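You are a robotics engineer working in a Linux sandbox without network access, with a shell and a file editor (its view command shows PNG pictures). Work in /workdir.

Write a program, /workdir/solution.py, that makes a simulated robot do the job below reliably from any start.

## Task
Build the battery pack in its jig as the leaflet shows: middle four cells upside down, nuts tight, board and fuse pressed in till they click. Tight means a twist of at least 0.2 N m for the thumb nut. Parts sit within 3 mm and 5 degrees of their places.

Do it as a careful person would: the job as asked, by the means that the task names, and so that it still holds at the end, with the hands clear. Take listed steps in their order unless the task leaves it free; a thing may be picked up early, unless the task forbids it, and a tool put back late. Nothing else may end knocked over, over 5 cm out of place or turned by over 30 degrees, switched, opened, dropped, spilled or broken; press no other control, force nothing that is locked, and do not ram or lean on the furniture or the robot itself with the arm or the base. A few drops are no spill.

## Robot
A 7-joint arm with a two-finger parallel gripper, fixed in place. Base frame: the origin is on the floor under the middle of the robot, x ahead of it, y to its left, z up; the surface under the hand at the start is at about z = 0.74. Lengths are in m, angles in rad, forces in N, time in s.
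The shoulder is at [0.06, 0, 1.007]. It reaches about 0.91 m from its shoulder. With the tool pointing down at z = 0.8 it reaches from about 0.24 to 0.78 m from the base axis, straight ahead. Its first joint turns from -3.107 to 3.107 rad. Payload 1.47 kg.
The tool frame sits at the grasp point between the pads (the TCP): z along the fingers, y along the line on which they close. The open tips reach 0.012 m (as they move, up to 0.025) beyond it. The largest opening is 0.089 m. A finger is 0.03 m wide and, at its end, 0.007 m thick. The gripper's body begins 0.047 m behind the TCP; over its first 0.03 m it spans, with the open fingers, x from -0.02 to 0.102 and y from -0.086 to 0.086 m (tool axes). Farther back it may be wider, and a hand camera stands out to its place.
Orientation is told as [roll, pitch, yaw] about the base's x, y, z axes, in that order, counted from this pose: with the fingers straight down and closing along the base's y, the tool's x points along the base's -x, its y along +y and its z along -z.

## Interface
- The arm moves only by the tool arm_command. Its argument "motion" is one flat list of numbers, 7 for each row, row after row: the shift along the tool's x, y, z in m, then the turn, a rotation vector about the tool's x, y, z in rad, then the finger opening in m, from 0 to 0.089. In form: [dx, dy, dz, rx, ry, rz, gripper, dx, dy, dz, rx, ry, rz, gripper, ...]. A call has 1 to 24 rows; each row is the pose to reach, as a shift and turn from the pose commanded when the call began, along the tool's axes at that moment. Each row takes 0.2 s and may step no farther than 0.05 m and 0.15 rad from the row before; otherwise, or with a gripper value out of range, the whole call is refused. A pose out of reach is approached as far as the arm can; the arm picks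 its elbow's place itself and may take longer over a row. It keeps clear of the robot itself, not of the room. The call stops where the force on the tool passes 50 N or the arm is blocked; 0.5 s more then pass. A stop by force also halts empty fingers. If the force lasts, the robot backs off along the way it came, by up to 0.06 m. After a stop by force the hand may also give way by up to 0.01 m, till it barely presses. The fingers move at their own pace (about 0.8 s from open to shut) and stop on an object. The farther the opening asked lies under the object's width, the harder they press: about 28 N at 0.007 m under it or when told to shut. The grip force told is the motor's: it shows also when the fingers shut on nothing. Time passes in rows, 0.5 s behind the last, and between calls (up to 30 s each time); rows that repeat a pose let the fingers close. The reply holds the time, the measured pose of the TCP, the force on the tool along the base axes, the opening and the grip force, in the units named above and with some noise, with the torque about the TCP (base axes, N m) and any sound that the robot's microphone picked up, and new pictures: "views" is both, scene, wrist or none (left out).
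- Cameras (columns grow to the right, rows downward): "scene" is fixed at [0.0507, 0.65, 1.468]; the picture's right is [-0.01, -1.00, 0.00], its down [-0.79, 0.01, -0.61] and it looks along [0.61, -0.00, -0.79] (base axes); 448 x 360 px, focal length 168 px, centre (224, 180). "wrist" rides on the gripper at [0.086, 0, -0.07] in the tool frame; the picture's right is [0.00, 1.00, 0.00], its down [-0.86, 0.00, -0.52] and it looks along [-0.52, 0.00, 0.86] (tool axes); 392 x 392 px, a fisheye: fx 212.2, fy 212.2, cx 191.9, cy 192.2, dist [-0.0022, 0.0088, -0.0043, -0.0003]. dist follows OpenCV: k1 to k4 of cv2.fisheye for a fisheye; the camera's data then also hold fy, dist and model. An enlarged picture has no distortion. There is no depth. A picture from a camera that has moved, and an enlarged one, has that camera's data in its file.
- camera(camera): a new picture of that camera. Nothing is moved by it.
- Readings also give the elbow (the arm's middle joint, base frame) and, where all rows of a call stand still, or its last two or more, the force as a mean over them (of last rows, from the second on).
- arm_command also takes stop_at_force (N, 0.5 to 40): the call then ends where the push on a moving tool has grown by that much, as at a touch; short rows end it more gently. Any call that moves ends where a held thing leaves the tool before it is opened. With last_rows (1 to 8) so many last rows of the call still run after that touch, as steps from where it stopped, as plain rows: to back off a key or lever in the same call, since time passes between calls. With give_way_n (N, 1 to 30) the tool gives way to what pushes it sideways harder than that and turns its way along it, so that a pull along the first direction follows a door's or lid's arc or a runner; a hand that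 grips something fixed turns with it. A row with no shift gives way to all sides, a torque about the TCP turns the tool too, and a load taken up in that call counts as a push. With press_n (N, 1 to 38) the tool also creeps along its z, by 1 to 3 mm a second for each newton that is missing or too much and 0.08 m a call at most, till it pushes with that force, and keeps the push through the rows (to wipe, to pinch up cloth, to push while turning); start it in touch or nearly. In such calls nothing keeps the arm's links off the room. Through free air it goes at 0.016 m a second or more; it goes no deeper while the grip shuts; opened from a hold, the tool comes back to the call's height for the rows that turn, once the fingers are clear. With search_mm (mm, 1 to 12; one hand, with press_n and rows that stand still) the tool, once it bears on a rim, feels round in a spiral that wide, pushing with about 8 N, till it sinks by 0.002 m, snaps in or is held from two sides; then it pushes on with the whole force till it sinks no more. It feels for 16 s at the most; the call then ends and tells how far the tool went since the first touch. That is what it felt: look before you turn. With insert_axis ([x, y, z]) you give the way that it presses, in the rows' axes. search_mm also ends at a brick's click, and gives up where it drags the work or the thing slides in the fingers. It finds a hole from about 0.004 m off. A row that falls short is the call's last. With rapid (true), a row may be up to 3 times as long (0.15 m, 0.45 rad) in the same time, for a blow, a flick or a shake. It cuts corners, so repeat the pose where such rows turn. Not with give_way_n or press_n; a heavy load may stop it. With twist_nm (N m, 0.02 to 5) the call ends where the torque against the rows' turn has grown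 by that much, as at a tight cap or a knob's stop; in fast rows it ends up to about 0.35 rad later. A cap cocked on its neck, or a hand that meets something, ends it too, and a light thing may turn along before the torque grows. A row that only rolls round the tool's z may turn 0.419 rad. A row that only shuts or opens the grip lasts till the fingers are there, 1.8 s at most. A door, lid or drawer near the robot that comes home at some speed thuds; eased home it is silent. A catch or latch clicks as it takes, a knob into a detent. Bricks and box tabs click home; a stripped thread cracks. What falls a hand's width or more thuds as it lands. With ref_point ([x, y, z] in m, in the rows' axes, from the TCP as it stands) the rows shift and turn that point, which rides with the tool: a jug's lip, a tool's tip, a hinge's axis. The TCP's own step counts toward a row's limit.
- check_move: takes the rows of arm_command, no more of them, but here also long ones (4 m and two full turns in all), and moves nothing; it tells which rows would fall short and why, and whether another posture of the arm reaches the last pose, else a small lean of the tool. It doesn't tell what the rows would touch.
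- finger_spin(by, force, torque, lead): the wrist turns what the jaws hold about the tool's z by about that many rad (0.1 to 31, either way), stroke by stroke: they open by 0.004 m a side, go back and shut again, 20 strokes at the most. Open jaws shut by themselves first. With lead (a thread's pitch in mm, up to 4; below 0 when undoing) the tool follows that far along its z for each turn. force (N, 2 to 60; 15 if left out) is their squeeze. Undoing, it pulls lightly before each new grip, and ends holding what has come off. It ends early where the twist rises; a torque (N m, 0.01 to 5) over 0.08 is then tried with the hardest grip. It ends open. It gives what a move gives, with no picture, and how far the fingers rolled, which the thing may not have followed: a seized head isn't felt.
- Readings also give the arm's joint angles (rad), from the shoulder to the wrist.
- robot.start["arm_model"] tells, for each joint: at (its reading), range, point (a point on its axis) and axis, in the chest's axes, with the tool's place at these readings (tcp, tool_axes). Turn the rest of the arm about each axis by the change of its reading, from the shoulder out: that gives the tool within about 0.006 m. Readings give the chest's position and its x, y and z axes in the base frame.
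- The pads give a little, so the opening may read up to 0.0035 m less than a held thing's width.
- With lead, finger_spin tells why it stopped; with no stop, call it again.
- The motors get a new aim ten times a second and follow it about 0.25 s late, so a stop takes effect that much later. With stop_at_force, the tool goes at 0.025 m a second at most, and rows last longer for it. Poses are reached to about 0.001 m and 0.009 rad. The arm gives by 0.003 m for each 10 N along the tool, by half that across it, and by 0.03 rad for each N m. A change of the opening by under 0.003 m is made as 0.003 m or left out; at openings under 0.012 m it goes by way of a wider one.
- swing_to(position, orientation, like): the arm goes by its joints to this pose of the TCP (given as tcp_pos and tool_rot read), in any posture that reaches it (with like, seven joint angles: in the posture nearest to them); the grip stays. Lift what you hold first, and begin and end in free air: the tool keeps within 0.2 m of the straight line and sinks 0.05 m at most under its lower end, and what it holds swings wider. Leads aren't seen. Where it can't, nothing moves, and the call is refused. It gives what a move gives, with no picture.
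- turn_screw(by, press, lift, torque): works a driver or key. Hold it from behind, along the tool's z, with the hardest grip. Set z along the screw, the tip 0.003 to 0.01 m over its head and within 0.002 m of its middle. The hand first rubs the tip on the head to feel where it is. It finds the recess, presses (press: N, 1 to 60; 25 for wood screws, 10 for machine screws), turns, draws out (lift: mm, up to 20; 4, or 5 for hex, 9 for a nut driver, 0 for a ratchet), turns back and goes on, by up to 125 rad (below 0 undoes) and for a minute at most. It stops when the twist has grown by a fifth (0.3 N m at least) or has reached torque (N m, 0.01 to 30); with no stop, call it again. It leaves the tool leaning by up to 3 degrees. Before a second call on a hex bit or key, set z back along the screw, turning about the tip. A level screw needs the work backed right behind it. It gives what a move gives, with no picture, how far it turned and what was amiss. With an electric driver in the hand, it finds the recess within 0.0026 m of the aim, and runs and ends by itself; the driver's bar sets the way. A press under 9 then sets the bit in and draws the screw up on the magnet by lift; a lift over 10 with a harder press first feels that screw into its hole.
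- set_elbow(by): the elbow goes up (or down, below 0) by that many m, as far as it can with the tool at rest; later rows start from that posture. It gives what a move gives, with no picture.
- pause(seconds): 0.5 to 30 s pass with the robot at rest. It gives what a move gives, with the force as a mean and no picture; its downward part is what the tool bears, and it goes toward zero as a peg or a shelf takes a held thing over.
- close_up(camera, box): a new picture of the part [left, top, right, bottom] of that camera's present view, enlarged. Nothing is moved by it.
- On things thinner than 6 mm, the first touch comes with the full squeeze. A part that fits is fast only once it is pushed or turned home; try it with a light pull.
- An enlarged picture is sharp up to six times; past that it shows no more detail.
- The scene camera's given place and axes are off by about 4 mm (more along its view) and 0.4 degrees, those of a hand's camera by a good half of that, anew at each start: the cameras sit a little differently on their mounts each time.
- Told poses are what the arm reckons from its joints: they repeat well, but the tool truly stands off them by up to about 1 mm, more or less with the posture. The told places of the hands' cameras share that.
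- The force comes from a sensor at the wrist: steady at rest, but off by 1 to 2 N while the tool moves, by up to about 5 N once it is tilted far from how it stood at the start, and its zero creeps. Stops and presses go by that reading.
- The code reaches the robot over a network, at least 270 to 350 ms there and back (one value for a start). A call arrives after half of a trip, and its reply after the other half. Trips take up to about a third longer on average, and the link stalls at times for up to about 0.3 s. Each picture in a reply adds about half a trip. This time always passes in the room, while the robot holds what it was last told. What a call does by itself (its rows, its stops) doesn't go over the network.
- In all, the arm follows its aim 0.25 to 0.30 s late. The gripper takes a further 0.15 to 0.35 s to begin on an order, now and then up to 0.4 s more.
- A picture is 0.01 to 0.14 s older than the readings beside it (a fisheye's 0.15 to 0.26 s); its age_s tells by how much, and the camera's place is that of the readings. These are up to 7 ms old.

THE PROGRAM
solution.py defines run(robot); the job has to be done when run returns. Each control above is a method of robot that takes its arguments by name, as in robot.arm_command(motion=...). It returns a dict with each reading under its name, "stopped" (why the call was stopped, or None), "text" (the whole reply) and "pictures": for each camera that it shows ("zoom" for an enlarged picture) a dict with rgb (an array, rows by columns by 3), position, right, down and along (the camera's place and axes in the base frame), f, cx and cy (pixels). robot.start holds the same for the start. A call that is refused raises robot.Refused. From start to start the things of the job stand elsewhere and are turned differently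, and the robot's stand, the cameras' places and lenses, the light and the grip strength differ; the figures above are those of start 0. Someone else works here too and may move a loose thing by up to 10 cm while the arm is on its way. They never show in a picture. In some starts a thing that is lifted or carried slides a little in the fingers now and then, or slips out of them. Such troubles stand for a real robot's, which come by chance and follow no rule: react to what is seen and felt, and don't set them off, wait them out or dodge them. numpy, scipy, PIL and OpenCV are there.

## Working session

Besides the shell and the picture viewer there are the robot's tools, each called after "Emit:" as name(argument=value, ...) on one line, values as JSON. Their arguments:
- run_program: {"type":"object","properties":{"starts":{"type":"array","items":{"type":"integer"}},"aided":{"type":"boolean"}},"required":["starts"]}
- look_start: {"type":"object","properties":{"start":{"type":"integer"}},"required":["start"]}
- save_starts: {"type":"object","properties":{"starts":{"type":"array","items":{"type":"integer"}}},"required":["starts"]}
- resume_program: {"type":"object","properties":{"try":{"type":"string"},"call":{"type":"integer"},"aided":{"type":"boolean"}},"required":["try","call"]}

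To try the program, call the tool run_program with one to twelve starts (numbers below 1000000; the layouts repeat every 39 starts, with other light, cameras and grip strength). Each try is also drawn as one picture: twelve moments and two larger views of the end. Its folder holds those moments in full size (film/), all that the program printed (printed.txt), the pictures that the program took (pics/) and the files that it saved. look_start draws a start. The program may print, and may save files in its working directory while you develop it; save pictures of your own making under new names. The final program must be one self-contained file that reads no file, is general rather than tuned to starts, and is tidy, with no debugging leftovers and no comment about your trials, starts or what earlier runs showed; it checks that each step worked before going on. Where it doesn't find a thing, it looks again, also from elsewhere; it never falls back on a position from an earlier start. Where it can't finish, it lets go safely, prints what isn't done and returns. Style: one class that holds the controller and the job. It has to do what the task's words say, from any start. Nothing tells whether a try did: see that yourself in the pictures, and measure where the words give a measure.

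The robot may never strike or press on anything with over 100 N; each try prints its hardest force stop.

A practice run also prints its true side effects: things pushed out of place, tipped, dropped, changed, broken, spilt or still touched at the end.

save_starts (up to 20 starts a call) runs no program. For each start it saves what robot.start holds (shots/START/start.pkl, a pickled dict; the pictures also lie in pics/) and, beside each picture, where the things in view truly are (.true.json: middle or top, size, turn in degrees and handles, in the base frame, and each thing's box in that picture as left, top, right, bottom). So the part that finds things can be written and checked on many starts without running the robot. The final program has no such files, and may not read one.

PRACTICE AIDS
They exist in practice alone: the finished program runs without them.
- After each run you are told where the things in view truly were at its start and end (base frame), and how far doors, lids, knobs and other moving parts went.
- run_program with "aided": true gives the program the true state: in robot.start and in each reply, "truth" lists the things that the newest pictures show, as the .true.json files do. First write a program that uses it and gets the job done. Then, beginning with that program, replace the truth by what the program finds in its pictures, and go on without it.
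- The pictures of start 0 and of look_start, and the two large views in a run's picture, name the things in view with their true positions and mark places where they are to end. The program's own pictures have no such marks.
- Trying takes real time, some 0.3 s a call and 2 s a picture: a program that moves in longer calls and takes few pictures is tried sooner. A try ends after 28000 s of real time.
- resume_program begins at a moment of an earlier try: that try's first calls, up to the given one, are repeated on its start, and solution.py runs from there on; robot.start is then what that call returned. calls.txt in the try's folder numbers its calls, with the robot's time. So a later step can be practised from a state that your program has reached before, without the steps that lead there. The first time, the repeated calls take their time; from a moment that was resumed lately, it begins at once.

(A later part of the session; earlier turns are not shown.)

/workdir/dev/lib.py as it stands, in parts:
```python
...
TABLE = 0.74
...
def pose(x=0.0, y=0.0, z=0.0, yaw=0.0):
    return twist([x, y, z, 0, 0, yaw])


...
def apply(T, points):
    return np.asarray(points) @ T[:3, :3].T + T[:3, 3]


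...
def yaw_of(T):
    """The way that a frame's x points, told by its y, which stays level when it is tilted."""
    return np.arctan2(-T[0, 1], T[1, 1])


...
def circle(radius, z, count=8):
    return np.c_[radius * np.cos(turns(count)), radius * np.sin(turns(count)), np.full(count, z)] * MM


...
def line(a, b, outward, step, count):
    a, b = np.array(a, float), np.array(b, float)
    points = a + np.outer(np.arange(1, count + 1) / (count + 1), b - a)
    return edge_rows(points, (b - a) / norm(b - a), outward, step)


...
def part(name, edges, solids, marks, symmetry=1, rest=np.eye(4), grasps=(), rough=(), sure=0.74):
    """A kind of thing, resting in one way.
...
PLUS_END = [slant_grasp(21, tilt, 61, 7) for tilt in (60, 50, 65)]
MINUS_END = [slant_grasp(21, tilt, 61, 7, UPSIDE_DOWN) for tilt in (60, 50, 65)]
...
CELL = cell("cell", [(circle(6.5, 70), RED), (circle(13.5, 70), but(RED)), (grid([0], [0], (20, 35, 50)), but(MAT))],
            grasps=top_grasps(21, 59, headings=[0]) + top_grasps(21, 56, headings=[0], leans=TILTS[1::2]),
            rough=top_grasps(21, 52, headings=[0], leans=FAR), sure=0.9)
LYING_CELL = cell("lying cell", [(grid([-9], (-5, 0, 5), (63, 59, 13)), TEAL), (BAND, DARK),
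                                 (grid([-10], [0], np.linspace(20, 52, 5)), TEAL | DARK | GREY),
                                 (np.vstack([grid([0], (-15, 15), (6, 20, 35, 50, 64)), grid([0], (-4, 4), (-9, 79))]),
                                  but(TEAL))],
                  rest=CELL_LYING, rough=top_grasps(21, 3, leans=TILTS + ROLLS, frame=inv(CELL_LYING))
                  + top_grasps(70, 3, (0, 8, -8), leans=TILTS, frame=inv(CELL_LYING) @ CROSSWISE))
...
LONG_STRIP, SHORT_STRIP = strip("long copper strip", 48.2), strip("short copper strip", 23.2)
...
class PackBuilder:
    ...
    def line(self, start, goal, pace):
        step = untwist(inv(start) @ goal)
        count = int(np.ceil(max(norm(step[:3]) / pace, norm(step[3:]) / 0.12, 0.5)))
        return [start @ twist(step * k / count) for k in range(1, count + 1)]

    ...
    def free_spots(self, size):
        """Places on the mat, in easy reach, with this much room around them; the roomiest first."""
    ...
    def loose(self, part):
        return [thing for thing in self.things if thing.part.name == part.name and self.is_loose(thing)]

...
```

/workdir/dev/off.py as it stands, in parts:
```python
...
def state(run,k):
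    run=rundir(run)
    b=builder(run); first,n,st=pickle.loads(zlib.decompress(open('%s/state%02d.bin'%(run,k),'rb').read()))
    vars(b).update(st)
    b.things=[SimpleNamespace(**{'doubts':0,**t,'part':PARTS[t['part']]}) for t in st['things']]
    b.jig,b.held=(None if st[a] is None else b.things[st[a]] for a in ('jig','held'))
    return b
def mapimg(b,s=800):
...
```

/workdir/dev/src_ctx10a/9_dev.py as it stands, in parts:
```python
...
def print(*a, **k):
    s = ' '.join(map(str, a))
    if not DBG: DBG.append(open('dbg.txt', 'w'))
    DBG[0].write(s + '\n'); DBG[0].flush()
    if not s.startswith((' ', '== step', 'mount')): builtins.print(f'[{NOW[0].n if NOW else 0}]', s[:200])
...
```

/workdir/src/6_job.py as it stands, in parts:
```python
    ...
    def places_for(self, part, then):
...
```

```bash
cd /workdir && cat mk.py dev/off.py src/9_dev.py; cat src/2_parts.py
```

```text
#!/usr/bin/env python3
"mk.py [--from RUN STEP] [--last K] [--hook FILE] : dev build"
import sys,glob,base64,pickle,zlib,subprocess
sys.path.insert(0,'/workdir/dev')
from show import rundir
a=sys.argv[1:]
lib=''.join(open(f).read() for f in sorted(glob.glob('/workdir/src/[1-6]_*.py')))
open('/workdir/dev/lib.py','w').write(lib)
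s=lib+open('/workdir/src/9_dev.py').read()
if '--from' in a:
    i=a.index('--from'); run=rundir(a[i+1])
    raw=open('%s/state%02d.bin'%(run,int(a[i+2])),'rb').read()
    print('resume',run.split('/')[-1],'call',pickle.loads(zlib.decompress(raw))[1])
    s=s.replace('RESUME = None','RESUME = %r'%base64.b64encode(raw))
if '--last' in a: s=s.replace('LAST = None','LAST = %d'%int(a[a.index('--last')+1]))
if '--skip' in a: s=s.replace('SKIP = ()','SKIP = '+a[a.index('--skip')+1])
if '--tries' in a: s=s.replace('ATTEMPTS = 7','ATTEMPTS = '+a[a.index('--tries')+1])
if '--once' in a: s=s.replace('ATTEMPTS = 7','ATTEMPTS = 1')
if '--hook' in a: s+='\n'+open(a[a.index('--hook')+1]).read()+'\nHOOK = hook\n'
open('/workdir/solution.py','w').write(s); compile(s,'solution.py','exec'); print('ok',len(s.splitlines()))
import sys,pickle,time,glob,re; sys.path.insert(0,'/workdir/dev')
import lib
from lib import *
from show import grid as mont, load, pic_of
np.set_printoptions(suppress=True,linewidth=200,precision=3)
from show import rundir
class Fake:
    Refused=KeyError
    def __init__(s,start): s.start=start
def builder(run):
    st=int(run.split('start')[-1])%39
    start=pickle.load(open('/workdir/shots/%d/start.pkl'%st,'rb'))
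    b=PackBuilder(Fake(start)); b.debug=lambda *a,**k:None; b.trace_=lambda tag,t:print('   ',tag,t.part.name,round(t.score,2),t.pose[:3,3].round(3))
    return b
def planimg(plan):
    cols={0:(0,0,0),MAT:(60,130,90),GREY:(200,200,200),DARK:(50,50,50),RED:(255,0,0),ORANGE:(255,140,0),YELLOW:(255,255,0),BLUE:(0,0,255),TEAL:(0,220,220),OTHER:(255,0,255)}
    im=np.zeros(plan.shape+(3,),np.uint8)
    for k,c in cols.items(): im[plan==k]=c
    return im[::-1,::-1].copy()

import zlib
PARTS={p.name:p for p in SOUGHT}
def state(run,k):
    run=rundir(run)
    b=builder(run); first,n,st=pickle.loads(zlib.decompress(open('%s/state%02d.bin'%(run,k),'rb').read()))
    vars(b).update(st)
    b.things=[SimpleNamespace(**{'doubts':0,**t,'part':PARTS[t['part']]}) for t in st['things']]
    b.jig,b.held=(None if st[a] is None else b.things[st[a]] for a in ('jig','held'))
    return b
def mapimg(b,s=800):
    im=np.zeros((900,900,3),np.uint8)+40
    px=lambda p:(int(700-p[1]*s),int(780-p[0]*s))
    for p in np.argwhere(b.mat)*MAP_STEP-MAP_REACH: cv2.circle(im,px(p),2,(50,110,80),-1)
    for t in b.things:
        cv2.polylines(im,[cv2.convexHull(np.array([px(p) for p in apply(t.pose,t.part.corners)]))],True,(255,255,255))
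        if t.part is not CELL: cv2.putText(im,t.part.name[:6],px(t.pose[:3,3]),0,0.4,(255,255,0))
    for r in (0.33,0.62): cv2.circle(im,px((0.06,0)),int(r*s),(120,120,255))
    return im,px

def fits(run):
    f=open(rundir(run)+'/fits.pkl','rb'); out=[]
    while True:
        try: out.append(pickle.load(f))
        except EOFError: return out
def fitview(run,e):
    "view and thing of a recorded fit"
    pic=load(pic_of(rundir(run))[e['n']]); view=make_view(pic,e['camera'])
    things=[SimpleNamespace(part=PARTS[p],pose=T,own=o) for p,T,o in e['things']]
    view.blockers=[(None,e['tool'],hand_solids(e['gap']))]+[(t,t.pose,t.part.solids) for t in things]
    return view,next(t for t in things if t.own)


# ================================================================ DEV HARNESS
import pickle, base64, zlib, time, traceback
np.set_printoptions(suppress=True, linewidth=200, precision=4)
RESUME = None
LAST = None
HOOK = None
SKIP = ()
PARTS = {p.name: p for p in SOUGHT}


import builtins
DBG = []
def print(*a, **k):
    s = ' '.join(map(str, a))
    if not DBG: DBG.append(open('dbg.txt', 'w'))
    DBG[0].write(s + '\n'); DBG[0].flush()
    if not s.startswith((' ', '== step', 'mount')): builtins.print(f'[{NOW[0].n if NOW else 0}]', s[:200])
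NOW = []


class Proxy:
    def __init__(s, robot, n=0):
        s.r, s.n, s.t, s.truth = robot, n, 0, None
        s.start, s.Refused = robot.start, robot.Refused; NOW.append(s)
        s.log = open('log.txt', 'w'); s.tf = open('truth.pkl', 'wb')

    def __getattr__(s, name):
        def f(**kw):
            try:
                r = getattr(s.r, name)(**kw)
            except s.Refused as e:
                print('  REFUSED', s.n, name, str(e)[:200]); raise
            s.n += 1
            s.t = r.get('t', s.t)
            if r.get('truth') and r.get('pictures'): s.truth = r['truth']; pickle.dump((s.n, s.truth), s.tf); s.tf.flush()
            o = {k: v for k, v in kw.items() if k != 'motion'}
            if 'motion' in kw: o['rows'] = len(kw['motion']) // 7; o['last'] = np.round(kw['motion'][-7:], 4).tolist()
            if name == 'swing_to': o = {k: np.round(v, 3).tolist() for k, v in o.items()}
            keys = {k: v for k, v in r.items() if k not in ('text', 'pictures', 'truth', 'elbow', 'chest position', 'chest axes', 'ft_torque') and not k.startswith('joints allow') and v is not None}
            s.log.write(f'{s.n} {name} {o} -> {keys}\n'); s.log.flush()
            extra = {k: (v[:75] if k == 'stopped' else v) for k, v in keys.items() if not k.startswith('stopped in') and k not in ('t', 'tcp_pos', 'tool_rot', 'contact_force', 'finger_gap', 'gripper_force', 'joint angles', 'mean force', 'stops so far')}
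            if extra and 'tcp_pos' in r and not (len(extra) == 1 and 'changed by as much' in str(r.get('stopped'))): print(f'  [{s.n}] {name}', r['tcp_pos'], 'F', r['contact_force'], 'gap', r['finger_gap'], str(extra)[:330])
            return r
        return f


def debug(self, tag, view, thing, T, share, frame=None):
    P = self.robot
    d = untwist(inv(frame if frame is not None else pose(*thing.pose[:3, 3])) @ T @ inv(thing.pose) @ (frame if frame is not None else pose(*thing.pose[:3, 3])))
    msg = f'  [{P.n}] {tag} {thing.part.name} share {share:.2f} change {(d[:3] * 1000).round(1)} {np.degrees(d[3:]).round(1)}'
    mid = apply(T, thing.part.corners.mean(0))
    msg += f' at {mid.round(4)}'
    truth = P.truth['things'] if isinstance(P.truth, dict) else P.truth
    if truth:
        best = min(truth, key=lambda t: norm(np.array(t.get('centre', [9, 9, 9])) - mid))
        e = mid - best.get('centre', [9, 9, 9])
        if norm(e) < 0.03: msg += f" | vs {best['name'][:12]} {(e * 1000).round(1)} tilt {best.get('tilt')}"
    FULL.write(msg + '\n'); FULL.flush()
    if share < 0.6 or tag == 'jig' or (tag == 'sits' and thing.part.symmetry) or np.abs(d[:3]).max() > (0.002 if tag != 'measure' else 0.006): print(msg)
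    im = cv2.resize((view.image[..., ::-1] * 255).astype(np.uint8), None, fx=2, fy=2, interpolation=cv2.INTER_CUBIC)
    local, normals, found = trace(view, thing, T, 0.0005)
    if len(local):
        miss = misses(view, T, local, normals)[0]
        for (u, v), ok in zip(project(view, apply(T, local)), found & (np.abs(miss) < 0.6 + view.f[0] / 1000)):
            cv2.circle(im, (int(u * 2 + 1), int(v * 2 + 1)), 1, (255, 0, 255) if ok else (0, 255, 255), -1)
    cv2.imwrite(f'd{P.n:04d}_{tag}_{len(glob_(P.n, tag))}.jpg', im)
    pickle.dump(dict(camera=view.camera, part=thing.part.name, T=T, before=thing.pose, tool=self.tool, gap=self.gap, n=P.n, tag=tag,
                     things=[(t.part.name, t.pose, t is thing) for t in self.things]), FITS); FITS.flush()


def glob_(n, tag):
    import glob
    return glob.glob(f'd{n:04d}_{tag}_*.jpg')


def trace_(self, tag, thing):
    self.robot.log.write(f'# {tag} {thing.part.name} {thing.score:.2f} {thing.pose[:3, 3].round(3)} {np.degrees(yaw_of(thing.pose)):.0f}\n')


PackBuilder.debug, PackBuilder.trace_ = debug, trace_


def save(b, k):
    st = {a: v for a, v in vars(b).items() if a not in ('robot', 'things', 'jig', 'held')}
    st['things'] = [dict(vars(t), part=t.part.name) for t in b.things]
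    st['jig'] = next((i for i, t in enumerate(b.things) if t is b.jig), None)
    st['held'] = next((i for i, t in enumerate(b.things) if t is b.held), None)
    st['lens'] = dict(b.lens, rgb=np.zeros_like(b.lens['rgb']))
    open(f'state{k:02d}.bin', 'wb').write(zlib.compress(pickle.dumps((k, b.robot.n, st))))


def run(robot):
    global FITS, FULL
    FULL = open('fits.txt', 'w')
    FITS = open('fits.pkl', 'wb')
    first = 0
    if RESUME:
        first, n, st = pickle.loads(zlib.decompress(base64.b64decode(RESUME)))
        b = PackBuilder.__new__(PackBuilder)
        vars(b).update(st)
        b.robot = Proxy(robot, n)
        b.things = [SimpleNamespace(**{'doubts': 0, **t, 'part': PARTS[t['part']]}) for t in st['things']]
        b.jig, b.held = (None if st[a] is None else b.things[st[a]] for a in ('jig', 'held'))
        vars(b).setdefault('avoided', []); vars(b).setdefault('clicked', False); vars(b).setdefault('force', np.zeros(3))
    else:
        b = PackBuilder(Proxy(robot))
    if HOOK:
        return HOOK(b)
    steps = b.steps()
    for k in range(first, len(steps) if LAST is None else LAST + 1):
        if k in SKIP: continue
        save(b, k)
        print(f'== step {k} {steps[k][0]} call {b.robot.n} t {b.robot.t} cpu {time.process_time():.0f}')
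        if b.build(steps[k:k + 1]):
            break
    else:
        save(b, k + 1)
    with suppress(RuntimeError): b.rise()
    print(f'== end call {b.robot.n} t {b.robot.t} cpu {time.process_time():.0f}')
    for t in b.things:
        if not t.in_pack: print('   map', t.part.name, round(t.score, 2), t.pose[:3, 3].round(3), round(np.degrees(yaw_of(t.pose)))) if LAST == 0 and (t.part is not CELL or t.pose[2, 3] < 0.742) else 0
    print('   cells', len(b.loose(CELL)))

# ---------------------------------------------------------------- the parts
#
# A part has marks (points, with the colours that they show) to find it by, and edges to measure it
# by. An edge point is a row: place, tangent, outward direction and the colour step that is expected
# from outside to inside (ANY where it isn't known). All sizes here are in mm.

MAT, GREY, DARK, RED, ORANGE, YELLOW, BLUE, TEAL, OTHER = (1 << k for k in range(9))
ANY = np.zeros(3)
BRIGHTER = np.ones(3) / 3
REDDER = np.array([1.0, -0.6, -0.4])
BLUER = np.array([0.0, -1.0, 1.0])
PALER = np.array([0.0, 0.4, 0.6])

POCKETS = [(x, y) for x in np.arange(-62.5, 63, 25) for y in (12.5, -12.5)]
STUDS = (-96, 96)


def but(colours):
    return 511 & ~colours


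def circle(radius, z, count=8):
    return np.c_[radius * np.cos(turns(count)), radius * np.sin(turns(count)), np.full(count, z)] * MM


def border(hx, hy, z, nx, ny):
    return np.vstack([grid(np.linspace(-hx, hx, nx), (-hy, hy), [z]),
                      grid((-hx, hx), np.linspace(-hy, hy, ny + 2)[1:-1], [z])])


def edge_rows(points, tangent, outward, step):
    return np.hstack([np.broadcast_to(v, points.shape) for v in (points * MM, tangent, outward, step)])


def line(a, b, outward, step, count):
    a, b = np.array(a, float), np.array(b, float)
    points = a + np.outer(np.arange(1, count + 1) / (count + 1), b - a)
    return edge_rows(points, (b - a) / norm(b - a), outward, step)


def ring(x, y, z, radius, step, count=16):
    out = circle(1 / MM, 0, count)
    return edge_rows(out * radius + [x, y, z], np.cross([0, 0, 1], out), out, step)


def rect(x0, x1, y0, y1, z, step, nx, ny):
    return np.vstack([line((x0, y0, z), (x1, y0, z), (0, -1, 0), step, nx),
                      line((x0, y1, z), (x1, y1, z), (0, 1, 0), step, nx),
                      line((x0, y0, z), (x0, y1, z), (-1, 0, 0), step, ny),
                      line((x1, y0, z), (x1, y1, z), (1, 0, 0), step, ny)])


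def outline(low, high, eye, step, counts):
    """The edges of a block that stand against the background; counts for those along x, y and z."""
    ends, rows = np.array([low, high], float), [np.zeros((0, 12))]
    for k in np.nonzero(counts)[0]:
        i, j = (k + 1) % 3, (k + 2) % 3
        for si, sj in ((0, 0), (0, 1), (1, 0), (1, 1)):
            a, b, out = ends[0].copy(), ends[1].copy(), np.zeros(3)
            a[i] = b[i] = ends[si, i]
            a[j] = b[j] = ends[sj, j]
            out[i], out[j] = 2 * si - 1, 2 * sj - 1
            if ((eye - a)[i] * out[i] > 0) != ((eye - a)[j] * out[j] > 0):
                rows.append(line(a, b, out, step, counts[k]))
    return np.vstack(rows)


def flanks(x, y, z0, z1, radius, eye, step, count):
    """The two lines along which an upright cylinder stands against the background."""
    way = eye[:2] - [x, y]
    if norm(way) < 1.5 * radius:
        return np.zeros((0, 12))
    angles = np.arctan2(way[1], way[0]) + np.array([-1, 1]) * np.arccos(radius / norm(way))
    outs = np.c_[np.cos(angles), np.sin(angles), [0, 0]]
    return np.vstack([line(o * radius + [x, y, z0], o * radius + [x, y, z1], o, step, count) for o in outs])


def facing(rows, eye):
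    return rows[((eye * MM - rows[:, :3]) * rows[:, 6:9]).sum(1) > 0]


def jig_edges(eye):
    rows = [rect(104, 111, -26, 26, 25.8, REDDER, 2, 14)]
    rows += [ring(x, y, 25.8, 12.1, -BRIGHTER, 12) for x, y in POCKETS]
    for k, x in zip((-1, 1), STUDS):
        rows += [flanks(x, 0, 68, 90, 2.9, eye, ANY, 6), ring(x, 0, 62.8, 5.9, ANY, 12),
                 line((-105, 28 * k, 25.8), (105, 28 * k, 25.8), (0, k, 0), ANY, 20)]
    return rows


def cell_end(z, plus):
    if plus:
        return [ring(0, 0, z, 9.55, REDDER, 24), ring(0, 0, z, 4.3, PALER, 12)]
    return [ring(0, 0, z, 7.2, BRIGHTER, 24)]


def cell_edges(eye):
    band = facing(ring(0, 0, 9.65, 10.45, PALER, 20), eye)
    band[:, 6:9] = 0, 0, -1
    rows = [flanks(0, 0, 2, 68, 10.45, eye, ANY, 14), band]
    for z, plus, seen in ((69.6, True, eye[2] > 80), (0.4, False, eye[2] < -10)):
        rows += cell_end(z, plus) if seen else [facing(ring(0, 0, z, 10.3, ANY, 24), eye)]
    return rows


def upper_edges(eye):
    return [outline((-112, -28, 0), (112, 28, 14), eye, ANY, (24, 8, 0)),
            rect(104, 111, -26, 26, 14, REDDER, 2, 12),
            rect(-75, 23.8, -25, 25, 14, ANY, 10, 8), rect(26.2, 75, -25, 25, 14, ANY, 5, 8),
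            *[ring(x, 0, 14, 3.55, ANY, 10) for x in STUDS]]


def strip_edges(eye, half):
    rows = [rect(-half, half, -23.9, 23.9, 1.4, REDDER, int(half / 2), 12)]
    if abs(eye[1]) > 0.1 * eye[2]:
        y = np.sign(eye[1])
        rows += [line((-5.5, y, 20), (5.5, y, 20), (0, 0, 1), -BRIGHTER, 8),
                 line((8 * y, y, 4), (8 * y, y, 17), (y, 0, 0), -BRIGHTER, 6),
                 line((-8 * y, y, 4), (-8 * y, y, 17), (-y, 0, 0), -BRIGHTER, 6)]
    return rows


def lid_edges(eye):
    return [outline((-112, -28, 0), (112, 28, 5), eye, ANY, (24, 8, 0)),
            rect(105, 111, -26, 26, 5, np.array([0, -1, 0]), 2, 12),
            *[rect(x - 9.6, x + 9.6, -2.6, 2.6, 5, ANY, 6, 2) for x in (-25, 50)],
            *[ring(x, 0, 5, 3.55, ANY, 10) for x in STUDS]]


def nut_edges(eye):
    slope = eye[2] / norm(eye)
    rows = [ring(0, 0, 15 * (slope > 0), 3.35, ANY, 14)] if abs(slope) > 0.15 else []
    if slope > 0.6:
        return rows + [ring(0, 0, 15, 12.1, ANY, 28)]
    hub = facing(ring(0, 0, 0, 7.5, ANY, 20), eye)
    if slope < -0.6:
        return rows + [hub, ring(0, 0, 4, 12.1, ANY, 28)]
    hub = hub[~hides(box(-12, 12, -12, 12, 4, 15), eye * MM, hub[:, :3])]
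    return rows + [hub, flanks(0, 0, 4, 15, 12.9, eye, ANY, 5),
                   *[facing(ring(0, 0, z, 12.3, ANY, 28), eye) for z in (4.1, 14.9)]]


def board_edges(eye):
    rows = [outline((-52, -22, 4), (52, 22, 5.6), eye, BLUER, (22, 10, 0))]
    rows += [line((-23, 13.1 * k, 18.8), (1, 13.1 * k, 18.8), (0, k, 0), BRIGHTER, 6) for k in (-1, 1)]
    rows += [rect(x - 8, x + 8, y - 0.8, y + 0.8, 10.8, np.array([1, 0, -0.3]), 4, 1)
             for x in (-37.5, 37.5) for y in (-3.5, 3.5)]
    return rows


def fuse_edges(eye):
    body = outline((-1.95, -9.15, 6.7), (1.95, 9.15, 14), eye, REDDER, (0, 10 * (eye[2] > 6), 4))
    head = outline((-2.7, -9.4, 16.7), (2.7, 9.4, 19.08), eye, REDDER, (0, 6, 0))
    rows = [body[body[:, 8] <= 0], head[head[:, 8] > 0]]
    for y in (-4.6, 4.6):
        blade = outline((-0.3, y - 2.65, 0), (0.3, y + 2.65, 6.5), eye, ANY, (0, 5, 3))
        blade = blade[blade[:, 8] <= 0]
        rows.append(blade[~hides(box(-2.1, 2.1, -9.3, 9.3, 6.5, 19), eye * MM, blade[:, :3])])
    return rows


def socket_edges(eye):
    near = np.sign(eye[0])
    rows = [outline((-5, -12, -2.7), (5, 12, 6.5), eye, ANY, (0, 0, 6))]
    for k in (-1, 1):
        rows += [line((5 * k, -7.5, 6.5), (5 * k, 7.5, 6.5), (k, 0, 0), BRIGHTER * k * near, 8),
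                 line((1.8 * k, -7.5, 6.5), (1.8 * k, 7.5, 6.5), (k, 0, 0), -BRIGHTER, 6),
                 line((-5, 8.8 * k, 6.5), (5, 8.8 * k, 6.5), (0, k, 0), -BRIGHTER, 4)]
    return rows


def leaflet_edges(eye):
    return [line((-215, 0, 2), (215, 0, 2), (0, -1, 0), BRIGHTER, 30),
            *[line((215 * k, 0, 2), (215 * k, 70, 133), (k, 0, 0), BRIGHTER, 10) for k in (-1, 1)]]


def part(name, edges, solids, marks, symmetry=1, rest=np.eye(4), grasps=(), rough=(), sure=0.74):
    """A kind of thing, resting in one way.

    symmetry is the number of equal turns about its z (0 where it is round), and rest its pose over
    the surface. Its grasps serve to put it into the pack, the rough ones only to move it about.
    It counts as seen where its marks agree with a picture by a share of sure.
    """
    points = np.vstack([skin(solid, 0.011) for solid in solids])
    return SimpleNamespace(name=name, edges=edges, solids=solids, marks=marks, symmetry=symmetry, rest=rest,
                           grasps=list(grasps), rough=list(rough), sure=sure, skin=points,
                           corners=np.array(list(product(*zip(points.min(0), points.max(0))))))


def strip(name, half):
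    return part(name, lambda eye: strip_edges(eye, half),
                [box(-half, half, -24, 24, 0, 1.5), box(-8, 8, -1, 1, 0, 20)],
                [(border(half - 4, 20, 1.5, int(half / 5), 3), ORANGE),
                 (grid((-half - 4, half + 4), (-16, -8, 0, 8, 16), [1.5]), but(ORANGE)),
                 (grid(np.linspace(6 - half, half - 6, 6), (-28, 28), [1.5]), but(ORANGE))], 2,
                grasps=top_grasps(2, 7, leans=TILTS),
                rough=top_grasps(2, 5, leans=FAR) + top_grasps(16, 4, leans=TILTS + FAR, frame=CROSSWISE)
                + top_grasps(16, 4, leans=product((0, 15, -15, 30), (8, -8, 15, -15)), frame=CROSSWISE))


def cell(name, marks, **more):
    return part(name, cell_edges, [box(-10.5, 10.5, -10.5, 10.5, 0, 70, 10.5)], marks, 0, **more)


def tipped_nut(rest, grasps):
    """A nut that doesn't stand on its hub. Its grasps serve to turn it over by a quarter."""
    return part(NUT.name, nut_edges, NUT.solids, NUT.marks, 0, rest, grasps,
                top_grasps(26, 2, leans=TILTS + FAR, frame=inv(rest)))


TILTS = [(tilt, 0) for tilt in (0, 10, -10, 20, -20, 30)]
FAR = [(38, 0), (46, 0), (54, 0)]
ROLLS = [(tilt, roll) for roll in (4, -4, 8, -8) for tilt in (0, 12, -12, 24)]
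CROSSWISE = pose(yaw=np.pi / 2)
UPSIDE_DOWN = pose(z=0.07, yaw=np.pi) @ pitch(180)
CELL_LYING = pose(z=0.0105) @ LYING @ pose(z=-0.035)
FUSE_LYING = pose(z=0.0022) @ pitch(87.5) @ pose(z=-0.012)
ON_EDGE = pose(z=0.013) @ pitch(-90) @ pose(z=-0.0095)
ON_HEAD = pose(z=0.015, yaw=np.pi) @ pitch(180)
BAND = grid([-9], (-5.5, -2, 2, 5.5), (3, 6.5))
PLUS_END = [slant_grasp(21, tilt, 61, 7) for tilt in (60, 50, 65)]
MINUS_END = [slant_grasp(21, tilt, 61, 7, UPSIDE_DOWN) for tilt in (60, 50, 65)]

LEAFLET = part("leaflet", leaflet_edges,
               [box(-218, 218, 0.53 * z - 1, 160, z, z + 30) for z in range(0, 270, 30)],
               [(grid(np.linspace(-190, 190, 9), [4], [8]), GREY),
                (np.vstack([grid((-207, 207), [0.53 * z], [z]) for z in (15, 35, 55, 75)]), GREY),
                (grid(np.linspace(-200, 200, 11), [-14], [0]), MAT),
                (np.vstack([grid((-230, 230), [0.53 * z - 4], [z]) for z in (5, 20, 35)]), MAT)])
JIG = part("jig", jig_edges,
           [box(-140, 140, -40, 40, -8, 5), box(-120, 120, -37, 37, 0, 12), box(-112, 112, -28, 28, 0, 26),
            *[box(x - 6, x + 6, -6, 6, 0, 63, 6) for x in STUDS],
            *[box(x - 3, x + 3, -3, 3, 0, 93, 3) for x in STUDS]],
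           [(grid([107.5], (-20, -14, 14, 20), [26]), RED),
            (grid((-104, -84, 84), (-20, -14, 14, 20), [26]), DARK),
            (grid((-132, 132), (-14, -7, 7, 14), [0]), GREY | YELLOW),
            (grid((-90, -45, 0, 45, 90), (-56, 56), [5]), but(DARK))], rest=pose(z=0.008), sure=0.6)
TRAY = part("tray", lambda eye: [outline((-87, -66, 0), (87, 66, 21), eye, BRIGHTER, (20, 16, 0))],
            [box(-87, 87, -66, 66, 0, 21)],
            [(border(82, 61, 21, 7, 4), GREY | TEAL | RED), (grid((-42, 0, 42), (-21, 21), [21]), but(MAT)),
             (grid((-98, 98), (-40, -20, 0, 20, 40), [10]), but(GREY)),
             (grid((-60, -30, 0, 30, 60), (-77, 77), [10]), but(GREY))], 2, sure=0.7)
REST = part("lid rest", lambda eye: [outline((-90, -20, -18), (150, 20, 0), eye, BRIGHTER, (24, 6, 0))],
            [box(-90, 150, -20, 20, -18, 0), box(115, 150, -20, 20, 0, 8)],
            [(grid(np.linspace(-84, 144, 12), (-14, 0, 14), [0]), GREY),
             (grid(np.linspace(-80, 140, 8), (-26, 26), [-5]), but(GREY)),
             (grid((-98, 158), (-10, 0, 10), [-5]), but(GREY))], rest=pose(z=0.018))
CELL = cell("cell", [(circle(6.5, 70), RED), (circle(13.5, 70), but(RED)), (grid([0], [0], (20, 35, 50)), but(MAT))],
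            grasps=top_grasps(21, 59, headings=[0]) + top_grasps(21, 56, headings=[0], leans=TILTS[1::2]),
            rough=top_grasps(21, 52, headings=[0], leans=FAR), sure=0.9)
LYING_CELL = cell("lying cell", [(grid([-9], (-5, 0, 5), (63, 59, 13)), TEAL), (BAND, DARK),
                                 (grid([-10], [0], np.linspace(20, 52, 5)), TEAL | DARK | GREY),
                                 (np.vstack([grid([0], (-15, 15), (6, 20, 35, 50, 64)), grid([0], (-4, 4), (-9, 79))]),
                                  but(TEAL))],
                  rest=CELL_LYING, rough=top_grasps(21, 3, leans=TILTS + ROLLS, frame=inv(CELL_LYING))
                  + top_grasps(70, 3, (0, 8, -8), leans=TILTS, frame=inv(CELL_LYING) @ CROSSWISE))
UPPER = part("upper cell holder", upper_edges,
             [box(-112, 112, -28, 28, 0, 9.2), *[box(-112, 112, y, y + 3, 0, 14) for y in (-28, 25)],
              *[box(*ends, -28, 28, 0, 14) for ends in ((-112, -75), (23.8, 26.2), (75, 112))]],
             [(grid([107.5], (-20, -10, 0, 10, 20), [14]), RED),
              (grid((-106, -85, 85), (-21, -12, 12, 21), [14]), GREY),
              (grid((-50, -25, 0, 50), [0], [9]), GREY), (border(121, 37, 7, 8, 2), but(GREY))],
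             grasps=top_grasps(56, 2, (0, 20, -20, 40, -40), leans=TILTS[:3] + ROLLS),
             rough=top_grasps(56, 2, (60, -60), leans=TILTS))
LID = part("clamp lid", lid_edges, [box(-112, 112, -28, 28, 0, 5)],
           [(grid([108], (-20, -10, 0, 10, 20), [5]), RED | ORANGE),
            (grid(np.linspace(-106, 96, 8), (-21, 21), [5]), YELLOW), (border(119, 35, 3, 8, 2), but(YELLOW))],
           grasps=top_grasps(56, -3, (0, 20, -20, 40, -40)) + top_grasps(56, 0.8, (0, 20, -20))
           + top_grasps(56, -6, (0, 30, -30), leans=TILTS[1:3] + ROLLS))
BOARD = part("circuit board", board_edges,
             [box(-52, 52, -22, 22, 0, 5.6), box(-23, 1, -13.1, 13.1, 0, 18.8), box(11, 21, -12, 12, 0, 14.8)],
             [(np.vstack([grid((-47, -36, 36, 47), (-17, 17), [5.6]), grid((-48, 48), (-10, 10), [5.6])]), BLUE),
              (grid((-19, -11, -3), (-9, 0, 9), [17]), GREY), (grid([16], (-8, -3, 3, 8), [14.8]), DARK),
              (border(57, 27, 4, 6, 2), but(BLUE))],
             grasps=top_grasps(26.2, 8, [-11], leans=TILTS),
             rough=top_grasps(26.2, 7.5, [-11], leans=FAR + ROLLS)
             + [grasp for along, heading in ((-10, 0), (10, np.pi))
                for grasp in top_grasps(44, 7.5, [along], [heading], FAR[1:], pose(-0.001) @ CROSSWISE)])
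LONG_STRIP, SHORT_STRIP = strip("long copper strip", 48.2), strip("short copper strip", 23.2)
NUT = part("thumb nut", nut_edges, [box(-13, 13, -13, 13, 0, 15, 13)],
           [(np.vstack([circle(8.5, 15, 10), circle(4, 15)]), YELLOW), (circle(17, 15, 12), but(YELLOW))], 0,
           grasps=top_grasps(26, 4, headings=[0]), rough=top_grasps(26, 2, headings=[0], leans=TILTS[1:] + FAR),
           sure=0.85)
NUT_ON_EDGE = tipped_nut(ON_EDGE, [slant_grasp(26, 66, 0.5, -1.5, LYING), slant_grasp(26, 62, 2.5, -1.5, LYING)])
NUT_ON_HEAD = tipped_nut(ON_HEAD, [slant_grasp(26, 66, 0, -1, ON_HEAD @ LYING)])
FUSE = part("fuse", fuse_edges, [box(-2.8, 2.8, -9.6, 9.6, 6.5, 19), box(-0.4, 0.4, -7.3, 7.3, 0, 6.5)],
            [(grid([-2], (-6.5, 0, 6.5), (9, 12.5, 16.5)), ORANGE), (grid([0], (-4.6, 4.6), (1.8, 3.6)), GREY),
             (grid([0], (-14, 14), (9, 12.5, 16)), but(ORANGE | RED)),
             (grid([0], (-5, 5), (1.5, 24)), but(ORANGE | RED))],
            2, FUSE_LYING, [slant_grasp(19, tilt, 15.3, 1.6) for tilt in (62, 57)],
            top_grasps(19, 0.8, (1, 9, -7), leans=TILTS[:1], frame=inv(FUSE_LYING))
            + top_grasps(19, 0.8, [1], leans=TILTS[1:] + FAR, frame=inv(FUSE_LYING), deep=4), sure=0.9)
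PACK = part("finished pack", None, [box(-112, 112, -28, 28, 0, 98)], [])
SOCKET = part("fuse socket", socket_edges, [box(-5, 5, -12, 12, -2.7, 6.5)], [])
FUSE_BODY = np.array([2.4, 9.3, 6.2]) * MM
TUMBLED = part("tumbled fuse", lambda eye: [np.zeros((0, 12))], [box(-8, 8, -8, 8, -6, 6, 8)],
               [(circle(2.5, 0, 6), ORANGE), (circle(18, 0, 16), but(ORANGE | RED))], 1, pose(z=0.009), sure=0.95)

# Things are sought in this order: what may hide or carry another comes first.
SOUGHT = [LEAFLET, JIG, TRAY, CELL, UPPER, LID, REST, BOARD, LYING_CELL, LONG_STRIP, SHORT_STRIP, NUT, FUSE, TUMBLED]
```

```bash
cd /workdir && cp -r src dev/src_ctx11a && ./mk.py --last 5 --once
```

```text
ok 2094
```

Emit:
run_program(starts=[119], aided=true)

```text
start 119: the program ran to its end; ended at 120 s after 65 calls; force stops 0; side effects: none; picture: runs/036_start119/film.png
truly, at the start (base frame, m): round cell middle [0.099, 0.587, 0.779], turned -116.0 degrees; round cell middle [0.128, 0.557, 0.779], turned -69.0 degrees; round cell middle [0.157, 0.526, 0.779], turned -22.0 degrees; round cell middle [0.186, 0.496, 0.779], turned -115.0 degrees; round cell middle [0.13, 0.616, 0.779], turned -68.0 degrees; round cell middle [0.159, 0.586, 0.779], turned -21.0 degrees; round cell middle [0.188, 0.555, 0.779], turned -114.0 degrees; round cell middle [0.217, 0.525, 0.779], turned -67.0 degrees; round cell middle [0.219, 0.734, 0.775], turned -152.0 degrees; round cell middle [0.189, 0.615, 0.779], turned -113.0 degrees; round cell middle [0.218, 0.584, 0.779], turned -66.0 degrees; round cell middle [0.247, 0.554, 0.779], turned -19.0 degrees; upper cell holder middle [0.482, 0.062, 0.747], turned -30.0 degrees; long copper strip middle [0.256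, 0.298, 0.75], turned 121.0 degrees; short copper strip middle [0.395, 0.484, 0.75], turned 51.0 degrees; clamp lid middle [0.53, 0.177, 0.76], turned -45.0 degrees
truly, at the end (base frame, m): round cell middle [0.099, 0.587, 0.779], turned -116.0 degrees; round cell middle [0.128, 0.557, 0.779], turned -69.0 degrees; round cell middle [0.157, 0.526, 0.779], turned -22.0 degrees; round cell middle [0.186, 0.496, 0.779], turned -115.0 degrees; round cell middle [0.13, 0.616, 0.779], turned -68.0 degrees; round cell middle [0.159, 0.586, 0.779], turned -21.0 degrees; round cell middle [0.188, 0.555, 0.779], turned -114.0 degrees; round cell middle [0.217, 0.525, 0.779], turned -67.0 degrees; round cell middle [0.326, 0.471, 0.789], turned -152.0 degrees; round cell middle [0.189, 0.615, 0.779], turned -113.0 degrees; round cell middle [0.218, 0.584, 0.779], turned -66.0 degrees; round cell middle [0.248, 0.554, 0.779], turned -14.0 degrees; upper cell holder middle [0.482, 0.062, 0.747], turned -30.0 degrees; long copper strip middle [0.256, 0.298, 0.75], turned 121.0 degrees; short copper strip middle [0.444, 0.473, 0.75], turned 51.0 degrees; clamp lid middle [0.53, 0.177, 0.76], turned -45.0 degrees
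[33] making room: the fingers didn't close on the short copper strip
[62] cell 2: the cell slipped out of the fingers
[65] == end call 65 t 119.0 cpu 15
```

```bash
cd /workdir/dev && cat > t1.py <<'EOF'
from off import *
b=state('36.119',2)
for t in b.things:
    if t.part is not CELL: print(t.part.name,t.pose[:3,3].round(3),round(np.degrees(yaw_of(t.pose))),t.score)
s=b.loose(SHORT_STRIP)[0]
s.pose=pose(0.36,0.22,TABLE,np.radians(60))
cell=b.loose(CELL)[0]
b.held=cell; b.grasp=PLUS_END[0]; b.gap=0.021
im,px=mapimg(b)
sp=b.free_spots(0.0105+0.024)
for p in sp: cv2.circle(im,px(p),2,(0,255,255),-1)
t0=time.time()
pl=list(b.places_for(LYING_CELL,MINUS_END))
print(len(sp),len(pl),time.time()-t0)
for T in pl:
    cv2.line(im,px(T[:2,3]),px(apply(T,[0,0,0.07])),(0,0,255),1)
cv2.imwrite('../pics/a.png',im)
EOF
python3 t1.py
```

```text
jig [0.361 0.418 0.749] -45 1.0
leaflet [0.489 0.526 0.74 ] -40 1.0
tray [0.174 0.572 0.74 ] 134 1.0
upper cell holder [0.483 0.062 0.74 ] -30 1.0
clamp lid [0.532 0.176 0.758] -45 0.9333333333333333
lid rest [0.532 0.176 0.758] -45 1.0
circuit board [0.777 0.296 0.74 ] 65 1.0
fuse [0.536 0.272 0.742] -38 1.0
long copper strip [0.256 0.299 0.74 ] 121 1.0
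thumb nut [0.1   0.487 0.74 ] 0 1.0
thumb nut [0.196 0.416 0.74 ] 0 1.0
short copper strip [0.444 0.474 0.74 ] 54 1.0
60 8 6.867776393890381
```

View /workdir/pics/a.png

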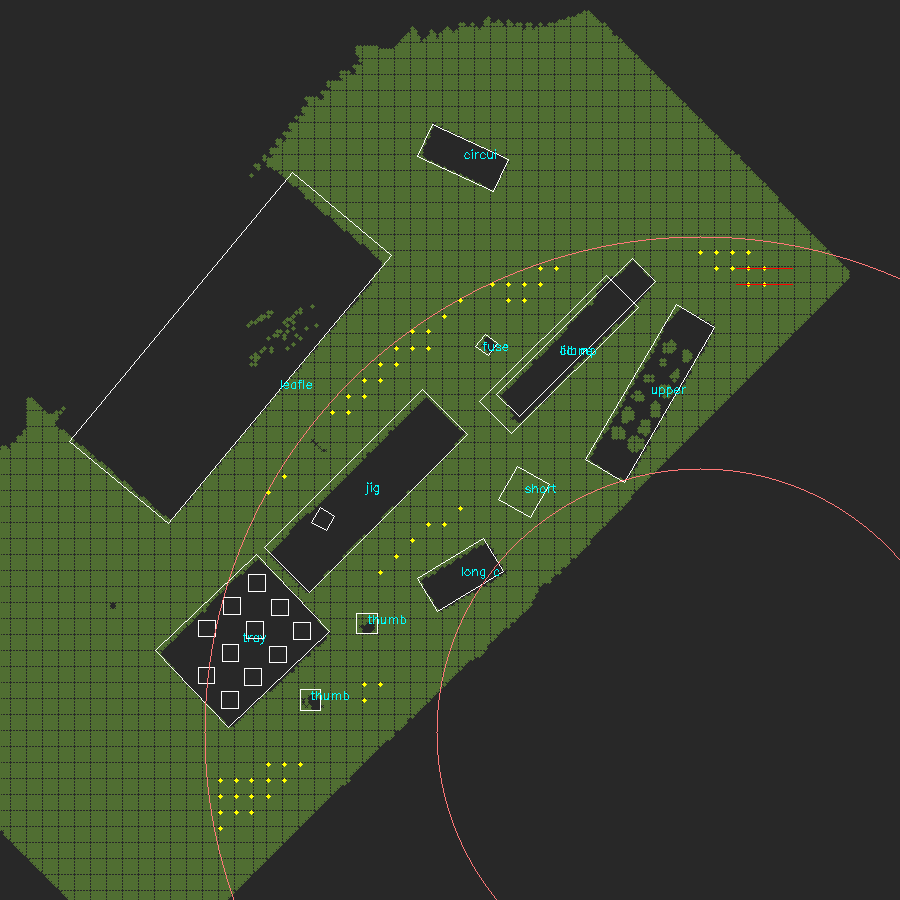

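```bash
cd /workdir/dev && sed -n 40,236p ../src/1_geom.py
```

```text
def pose(x=0.0, y=0.0, z=0.0, yaw=0.0):
    return twist([x, y, z, 0, 0, yaw])


def pitch(degrees):
    return twist([0, 0, 0, 0, np.radians(degrees), 0])


def raised(T, by):
    return pose(z=by) @ T


def apply(T, points):
    return np.asarray(points) @ T[:3, :3].T + T[:3, 3]


def wrap(angle):
    return (angle + np.pi) % (2 * np.pi) - np.pi


def yaw_of(T):
    """The way that a frame's x points, told by its y, which stays level when it is tilted."""
    return np.arctan2(-T[0, 1], T[1, 1])


def upright(T):
    return abs(T[2, 2]) > 0.9


def angle_between(A, B):
    return np.arccos(np.clip(((A[:3, :3] * B[:3, :3]).sum() - 1) / 2, -1, 1))


def apart(A, B):
    return norm(A[:2, 3] - B[:2, 3])


def tool_pose(x, y, z, heading, tilt=0.0):
    """Fingers down and the camera towards heading; a tilt (degrees) lifts the camera's side."""
    return pose(x, y, z, heading + np.pi) @ pitch(180 + tilt)


def heading_of(tool):
    return wrap(yaw_of(tool) + np.pi)


def turns(count):
    return np.arange(count) * 2 * np.pi / count


def grid(xs, ys, zs):
    return np.array(list(product(xs, ys, zs)), float) * MM


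def box(x0, x1, y0, y1, z0, z1, rounding=0.0):
    """A solid, given in mm: its middle, half sizes and the radius of its upright edges, in m."""
    low, high = np.array([x0, y0, z0]) * MM, np.array([x1, y1, z1]) * MM
    return (low + high) / 2, (high - low) / 2, rounding * MM


def distance_to(solid, points):
    middle, half, rounding = solid
    q = np.abs(points - middle) - half
    x, y, z = q[:, 0] + rounding, q[:, 1] + rounding, q[:, 2]
    side = np.hypot(np.maximum(x, 0), np.maximum(y, 0)) + np.minimum(np.maximum(x, y), 0) - rounding
    return np.hypot(np.maximum(side, 0), np.maximum(z, 0)) + np.minimum(np.maximum(side, z), 0)


def hides(solid, eye, points):
    """Which of the points the solid hides from the eye."""
    middle, half, rounding = solid
    half = half - np.array([rounding, rounding, 0]) * 0.15
    way = points - eye + 1e-12
    a, b = (middle - half - eye) / way, (middle + half - eye) / way
    enter, leave = np.minimum(a, b).max(-1), np.maximum(a, b).min(-1)
    return (enter < leave) & (enter > 0) & (enter < 1 - MM / norm(way, axis=-1))


def skin(solid, spacing):
    """Points spread over a solid's faces."""
    middle, half, _ = solid
    axes = [np.linspace(-h, h, int(np.ceil(2 * h / spacing)) + 1) for h in half]
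    points = np.stack(np.meshgrid(*axes), -1).reshape(-1, 3)
    return points[(np.abs(points) > half - 1e-9).any(1)] + middle


# ---------------------------------------------------------------- the hand

def tip_of(gap):
    """How far the fingertips, which swing on links, reach beyond the TCP at this opening."""
    return np.sqrt(0.055 ** 2 - (gap / 2 - 0.009) ** 2) - 0.030


def hand_solids(gap):
    """The fingers (first four), their links and the gripper's body, in the tool frame."""
    h, t = gap / 2 / MM, tip_of(gap) / MM
    solids = []
    for width, thick, z0, z1 in ((15, 7, t - 18, t), (16, 11, t - 40, t - 18),
                                 (18, 24, t - 58, t - 40), (20, 42, -77, t - 58)):
        solids += [box(-width, width, h, h + thick, z0, z1), box(-width, width, -h - thick, -h, z0, z1)]
    return solids + [box(-22, 22, -50, 50, -77, -42), box(-38, 38, -55, 55, -170, -52)]


@lru_cache(maxsize=None)
def hand_skin(gap):
    """Points on the fingers, and points on the rest of the hand, its camera and the wrist."""
    solids = hand_solids(gap)
    rest = [skin(s, 0.011) for s in solids[4:-1]]
    rest += [skin(s, 0.016) for s in (solids[-1], box(55, 104, -28, 28, -120, -55))]
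    rest += [skin(box(-45, 45, -45, 45, -210, -170), 0.03), skin(box(-62, 62, -70, 70, -300, -210), 0.04)]
    return np.vstack([skin(s, 0.004) for s in solids[:4]]), np.vstack(rest)


def top_grasps(width, height, alongs=(0,), headings=(0, np.pi), leans=((0, 0),), frame=np.eye(4), deep=10):
    """Grasps from above, with the fingers' lowest point at this height in a frame of the part (mm).

    A grasp is the tool's pose in the part's frame and the width between the pads. A lean is a tilt
    and a roll, in degrees. The pads' lowest mm, by deep, are centred on the place along the frame's x.
    """
    grasps, tip = [], tip_of(width * MM) / MM
    for (tilt, roll), along, heading in product(leans, alongs, headings):
        tool = tool_pose(0, 0, 0, heading, tilt) @ twist([0, 0, 0, np.radians(roll), 0, 0])
        pad = apply(tool, grid(range(-15, 16), [0], tip - np.arange(20)))
        middle = pad[pad[:, 2] < pad[:, 2].min() + deep * MM].mean(0)
        lowest = apply(tool, grid((-15, 15), (-width / 2, width / 2), [tip]))[:, 2].min()
        shift = np.array([along, 0, height]) * MM - [*middle[:2], lowest]
        grasps.append(SimpleNamespace(tool=frame @ pose(*shift) @ tool, width=width * MM))
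    return grasps


def slant_grasp(width, tilt, height, depth, frame=np.eye(4)):
    """A grasp by one corner of the fingers, which allows a quarter turn between lying and standing.

    With the part LYING, the tool has this tilt, and the corner is its lowest point: at this height
    on the part's z axis and by depth below it (mm).
    """
    tool = tool_pose(0, 0, 0, np.pi if tilt > 0 else 0, tilt)
    corner = apply(tool, [-np.sign(tilt) * 0.015, 0, tip_of(width * MM)])
    shift = np.array([height, 0, -depth]) * MM - corner
    return SimpleNamespace(tool=frame @ inv(LYING) @ pose(*shift) @ tool, width=width * MM)


def fingertips_at(point, heading, tilt=0):
    """The tool's pose at which the shut fingers' lowest edge is at this point."""
    tool = tool_pose(0, 0, 0, heading, tilt)
    return pose(*point - apply(tool, [-np.sign(tilt) * 0.015, 0, tip_of(0)])) @ tool


LYING = pitch(90)


# ---------------------------------------------------------------- the arm

def arm_of(start):
    """The arm's joints and its tool, in the base frame, at the readings of the arm's model."""
    model, chest, tool = start["arm_model"], pose(*start["chest position"]), np.eye(4)
    chest[:3, :3] = Rotation.from_matrix(np.transpose(start["chest axes"])).as_matrix()
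    tool[:3, :3], tool[:3, 3] = Rotation.from_matrix(np.transpose(model["tool_axes"])).as_matrix(), model["tcp"]
    return SimpleNamespace(at=np.array(model["at"]), range=np.array(model["range"]), tool=chest @ tool,
                           points=apply(chest, model["point"]), axes=model["axis"] @ chest[:3, :3].T)


def forward(arm, joints):
    """The tool's pose at these joint angles, and a point and the direction of each joint's axis."""
    T, points, axes = np.eye(4), [], []
    for point, axis, angle in zip(arm.points, arm.axes, joints - arm.at):
        points.append(apply(T, point))
        axes.append(T[:3, :3] @ axis)
        step = twist([0, 0, 0, *axis * angle])
        step[:3, 3] = point - step[:3, :3] @ point
        T = T @ step
    return T @ arm.tool, np.array(points), np.array(axes)


def posture(arm, tool):
    """Joint angles for a pose: elbow up, well within their ranges and clear of the robot's mast; else None."""
    wrist = apply(tool, [0, 0, -0.25]) - arm.points[1]
    if norm(wrist) > 0.74 or norm(wrist[:2]) < 0.2:
        return None
    azimuth = np.arctan2(wrist[1], wrist[0])
    joints = np.array([azimuth, 0.1, 0, 1.9, 0, 1.1, wrap(azimuth - heading_of(tool))])
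    for round_ in range(40):
        reached, points, axes = forward(arm, joints)
        error = np.r_[tool[:3, 3] - reached[:3, 3], 0.3 * untwist(tool @ inv(reached))[3:]]
        J = np.r_[np.cross(axes, reached[:3, 3] - points).T, 0.3 * axes.T]
        solve = J.T @ inv(J @ J.T + 1e-4 * np.eye(6))
        ease = -joints * [0, 0, 0.5, 0, 0.1, 0, 0] * (round_ < 25)
        step = solve @ (error - J @ ease) + ease
        joints += step * min(1, 0.4 / (np.abs(step).max() + 1e-9))
        joints[6] = wrap(joints[6])
        if np.abs(step).max() < 0.003:
            break
    within = (joints > arm.range[:, 0] + 0.15).all() and (joints < arm.range[:, 1] - 0.15).all()
    elbow_up = abs(joints[2]) < 0.6 and joints[3] > STRAIGHT_ELBOW + 0.25
    links = np.vstack([np.linspace(points[3], points[5], 8), np.linspace(points[6], tool[:3, 3], 5)])
    clear = norm(links[:, :2] - MAST, axis=1).min() > 0.11
    return joints if norm(error) < MM and within and elbow_up and clear else None
```

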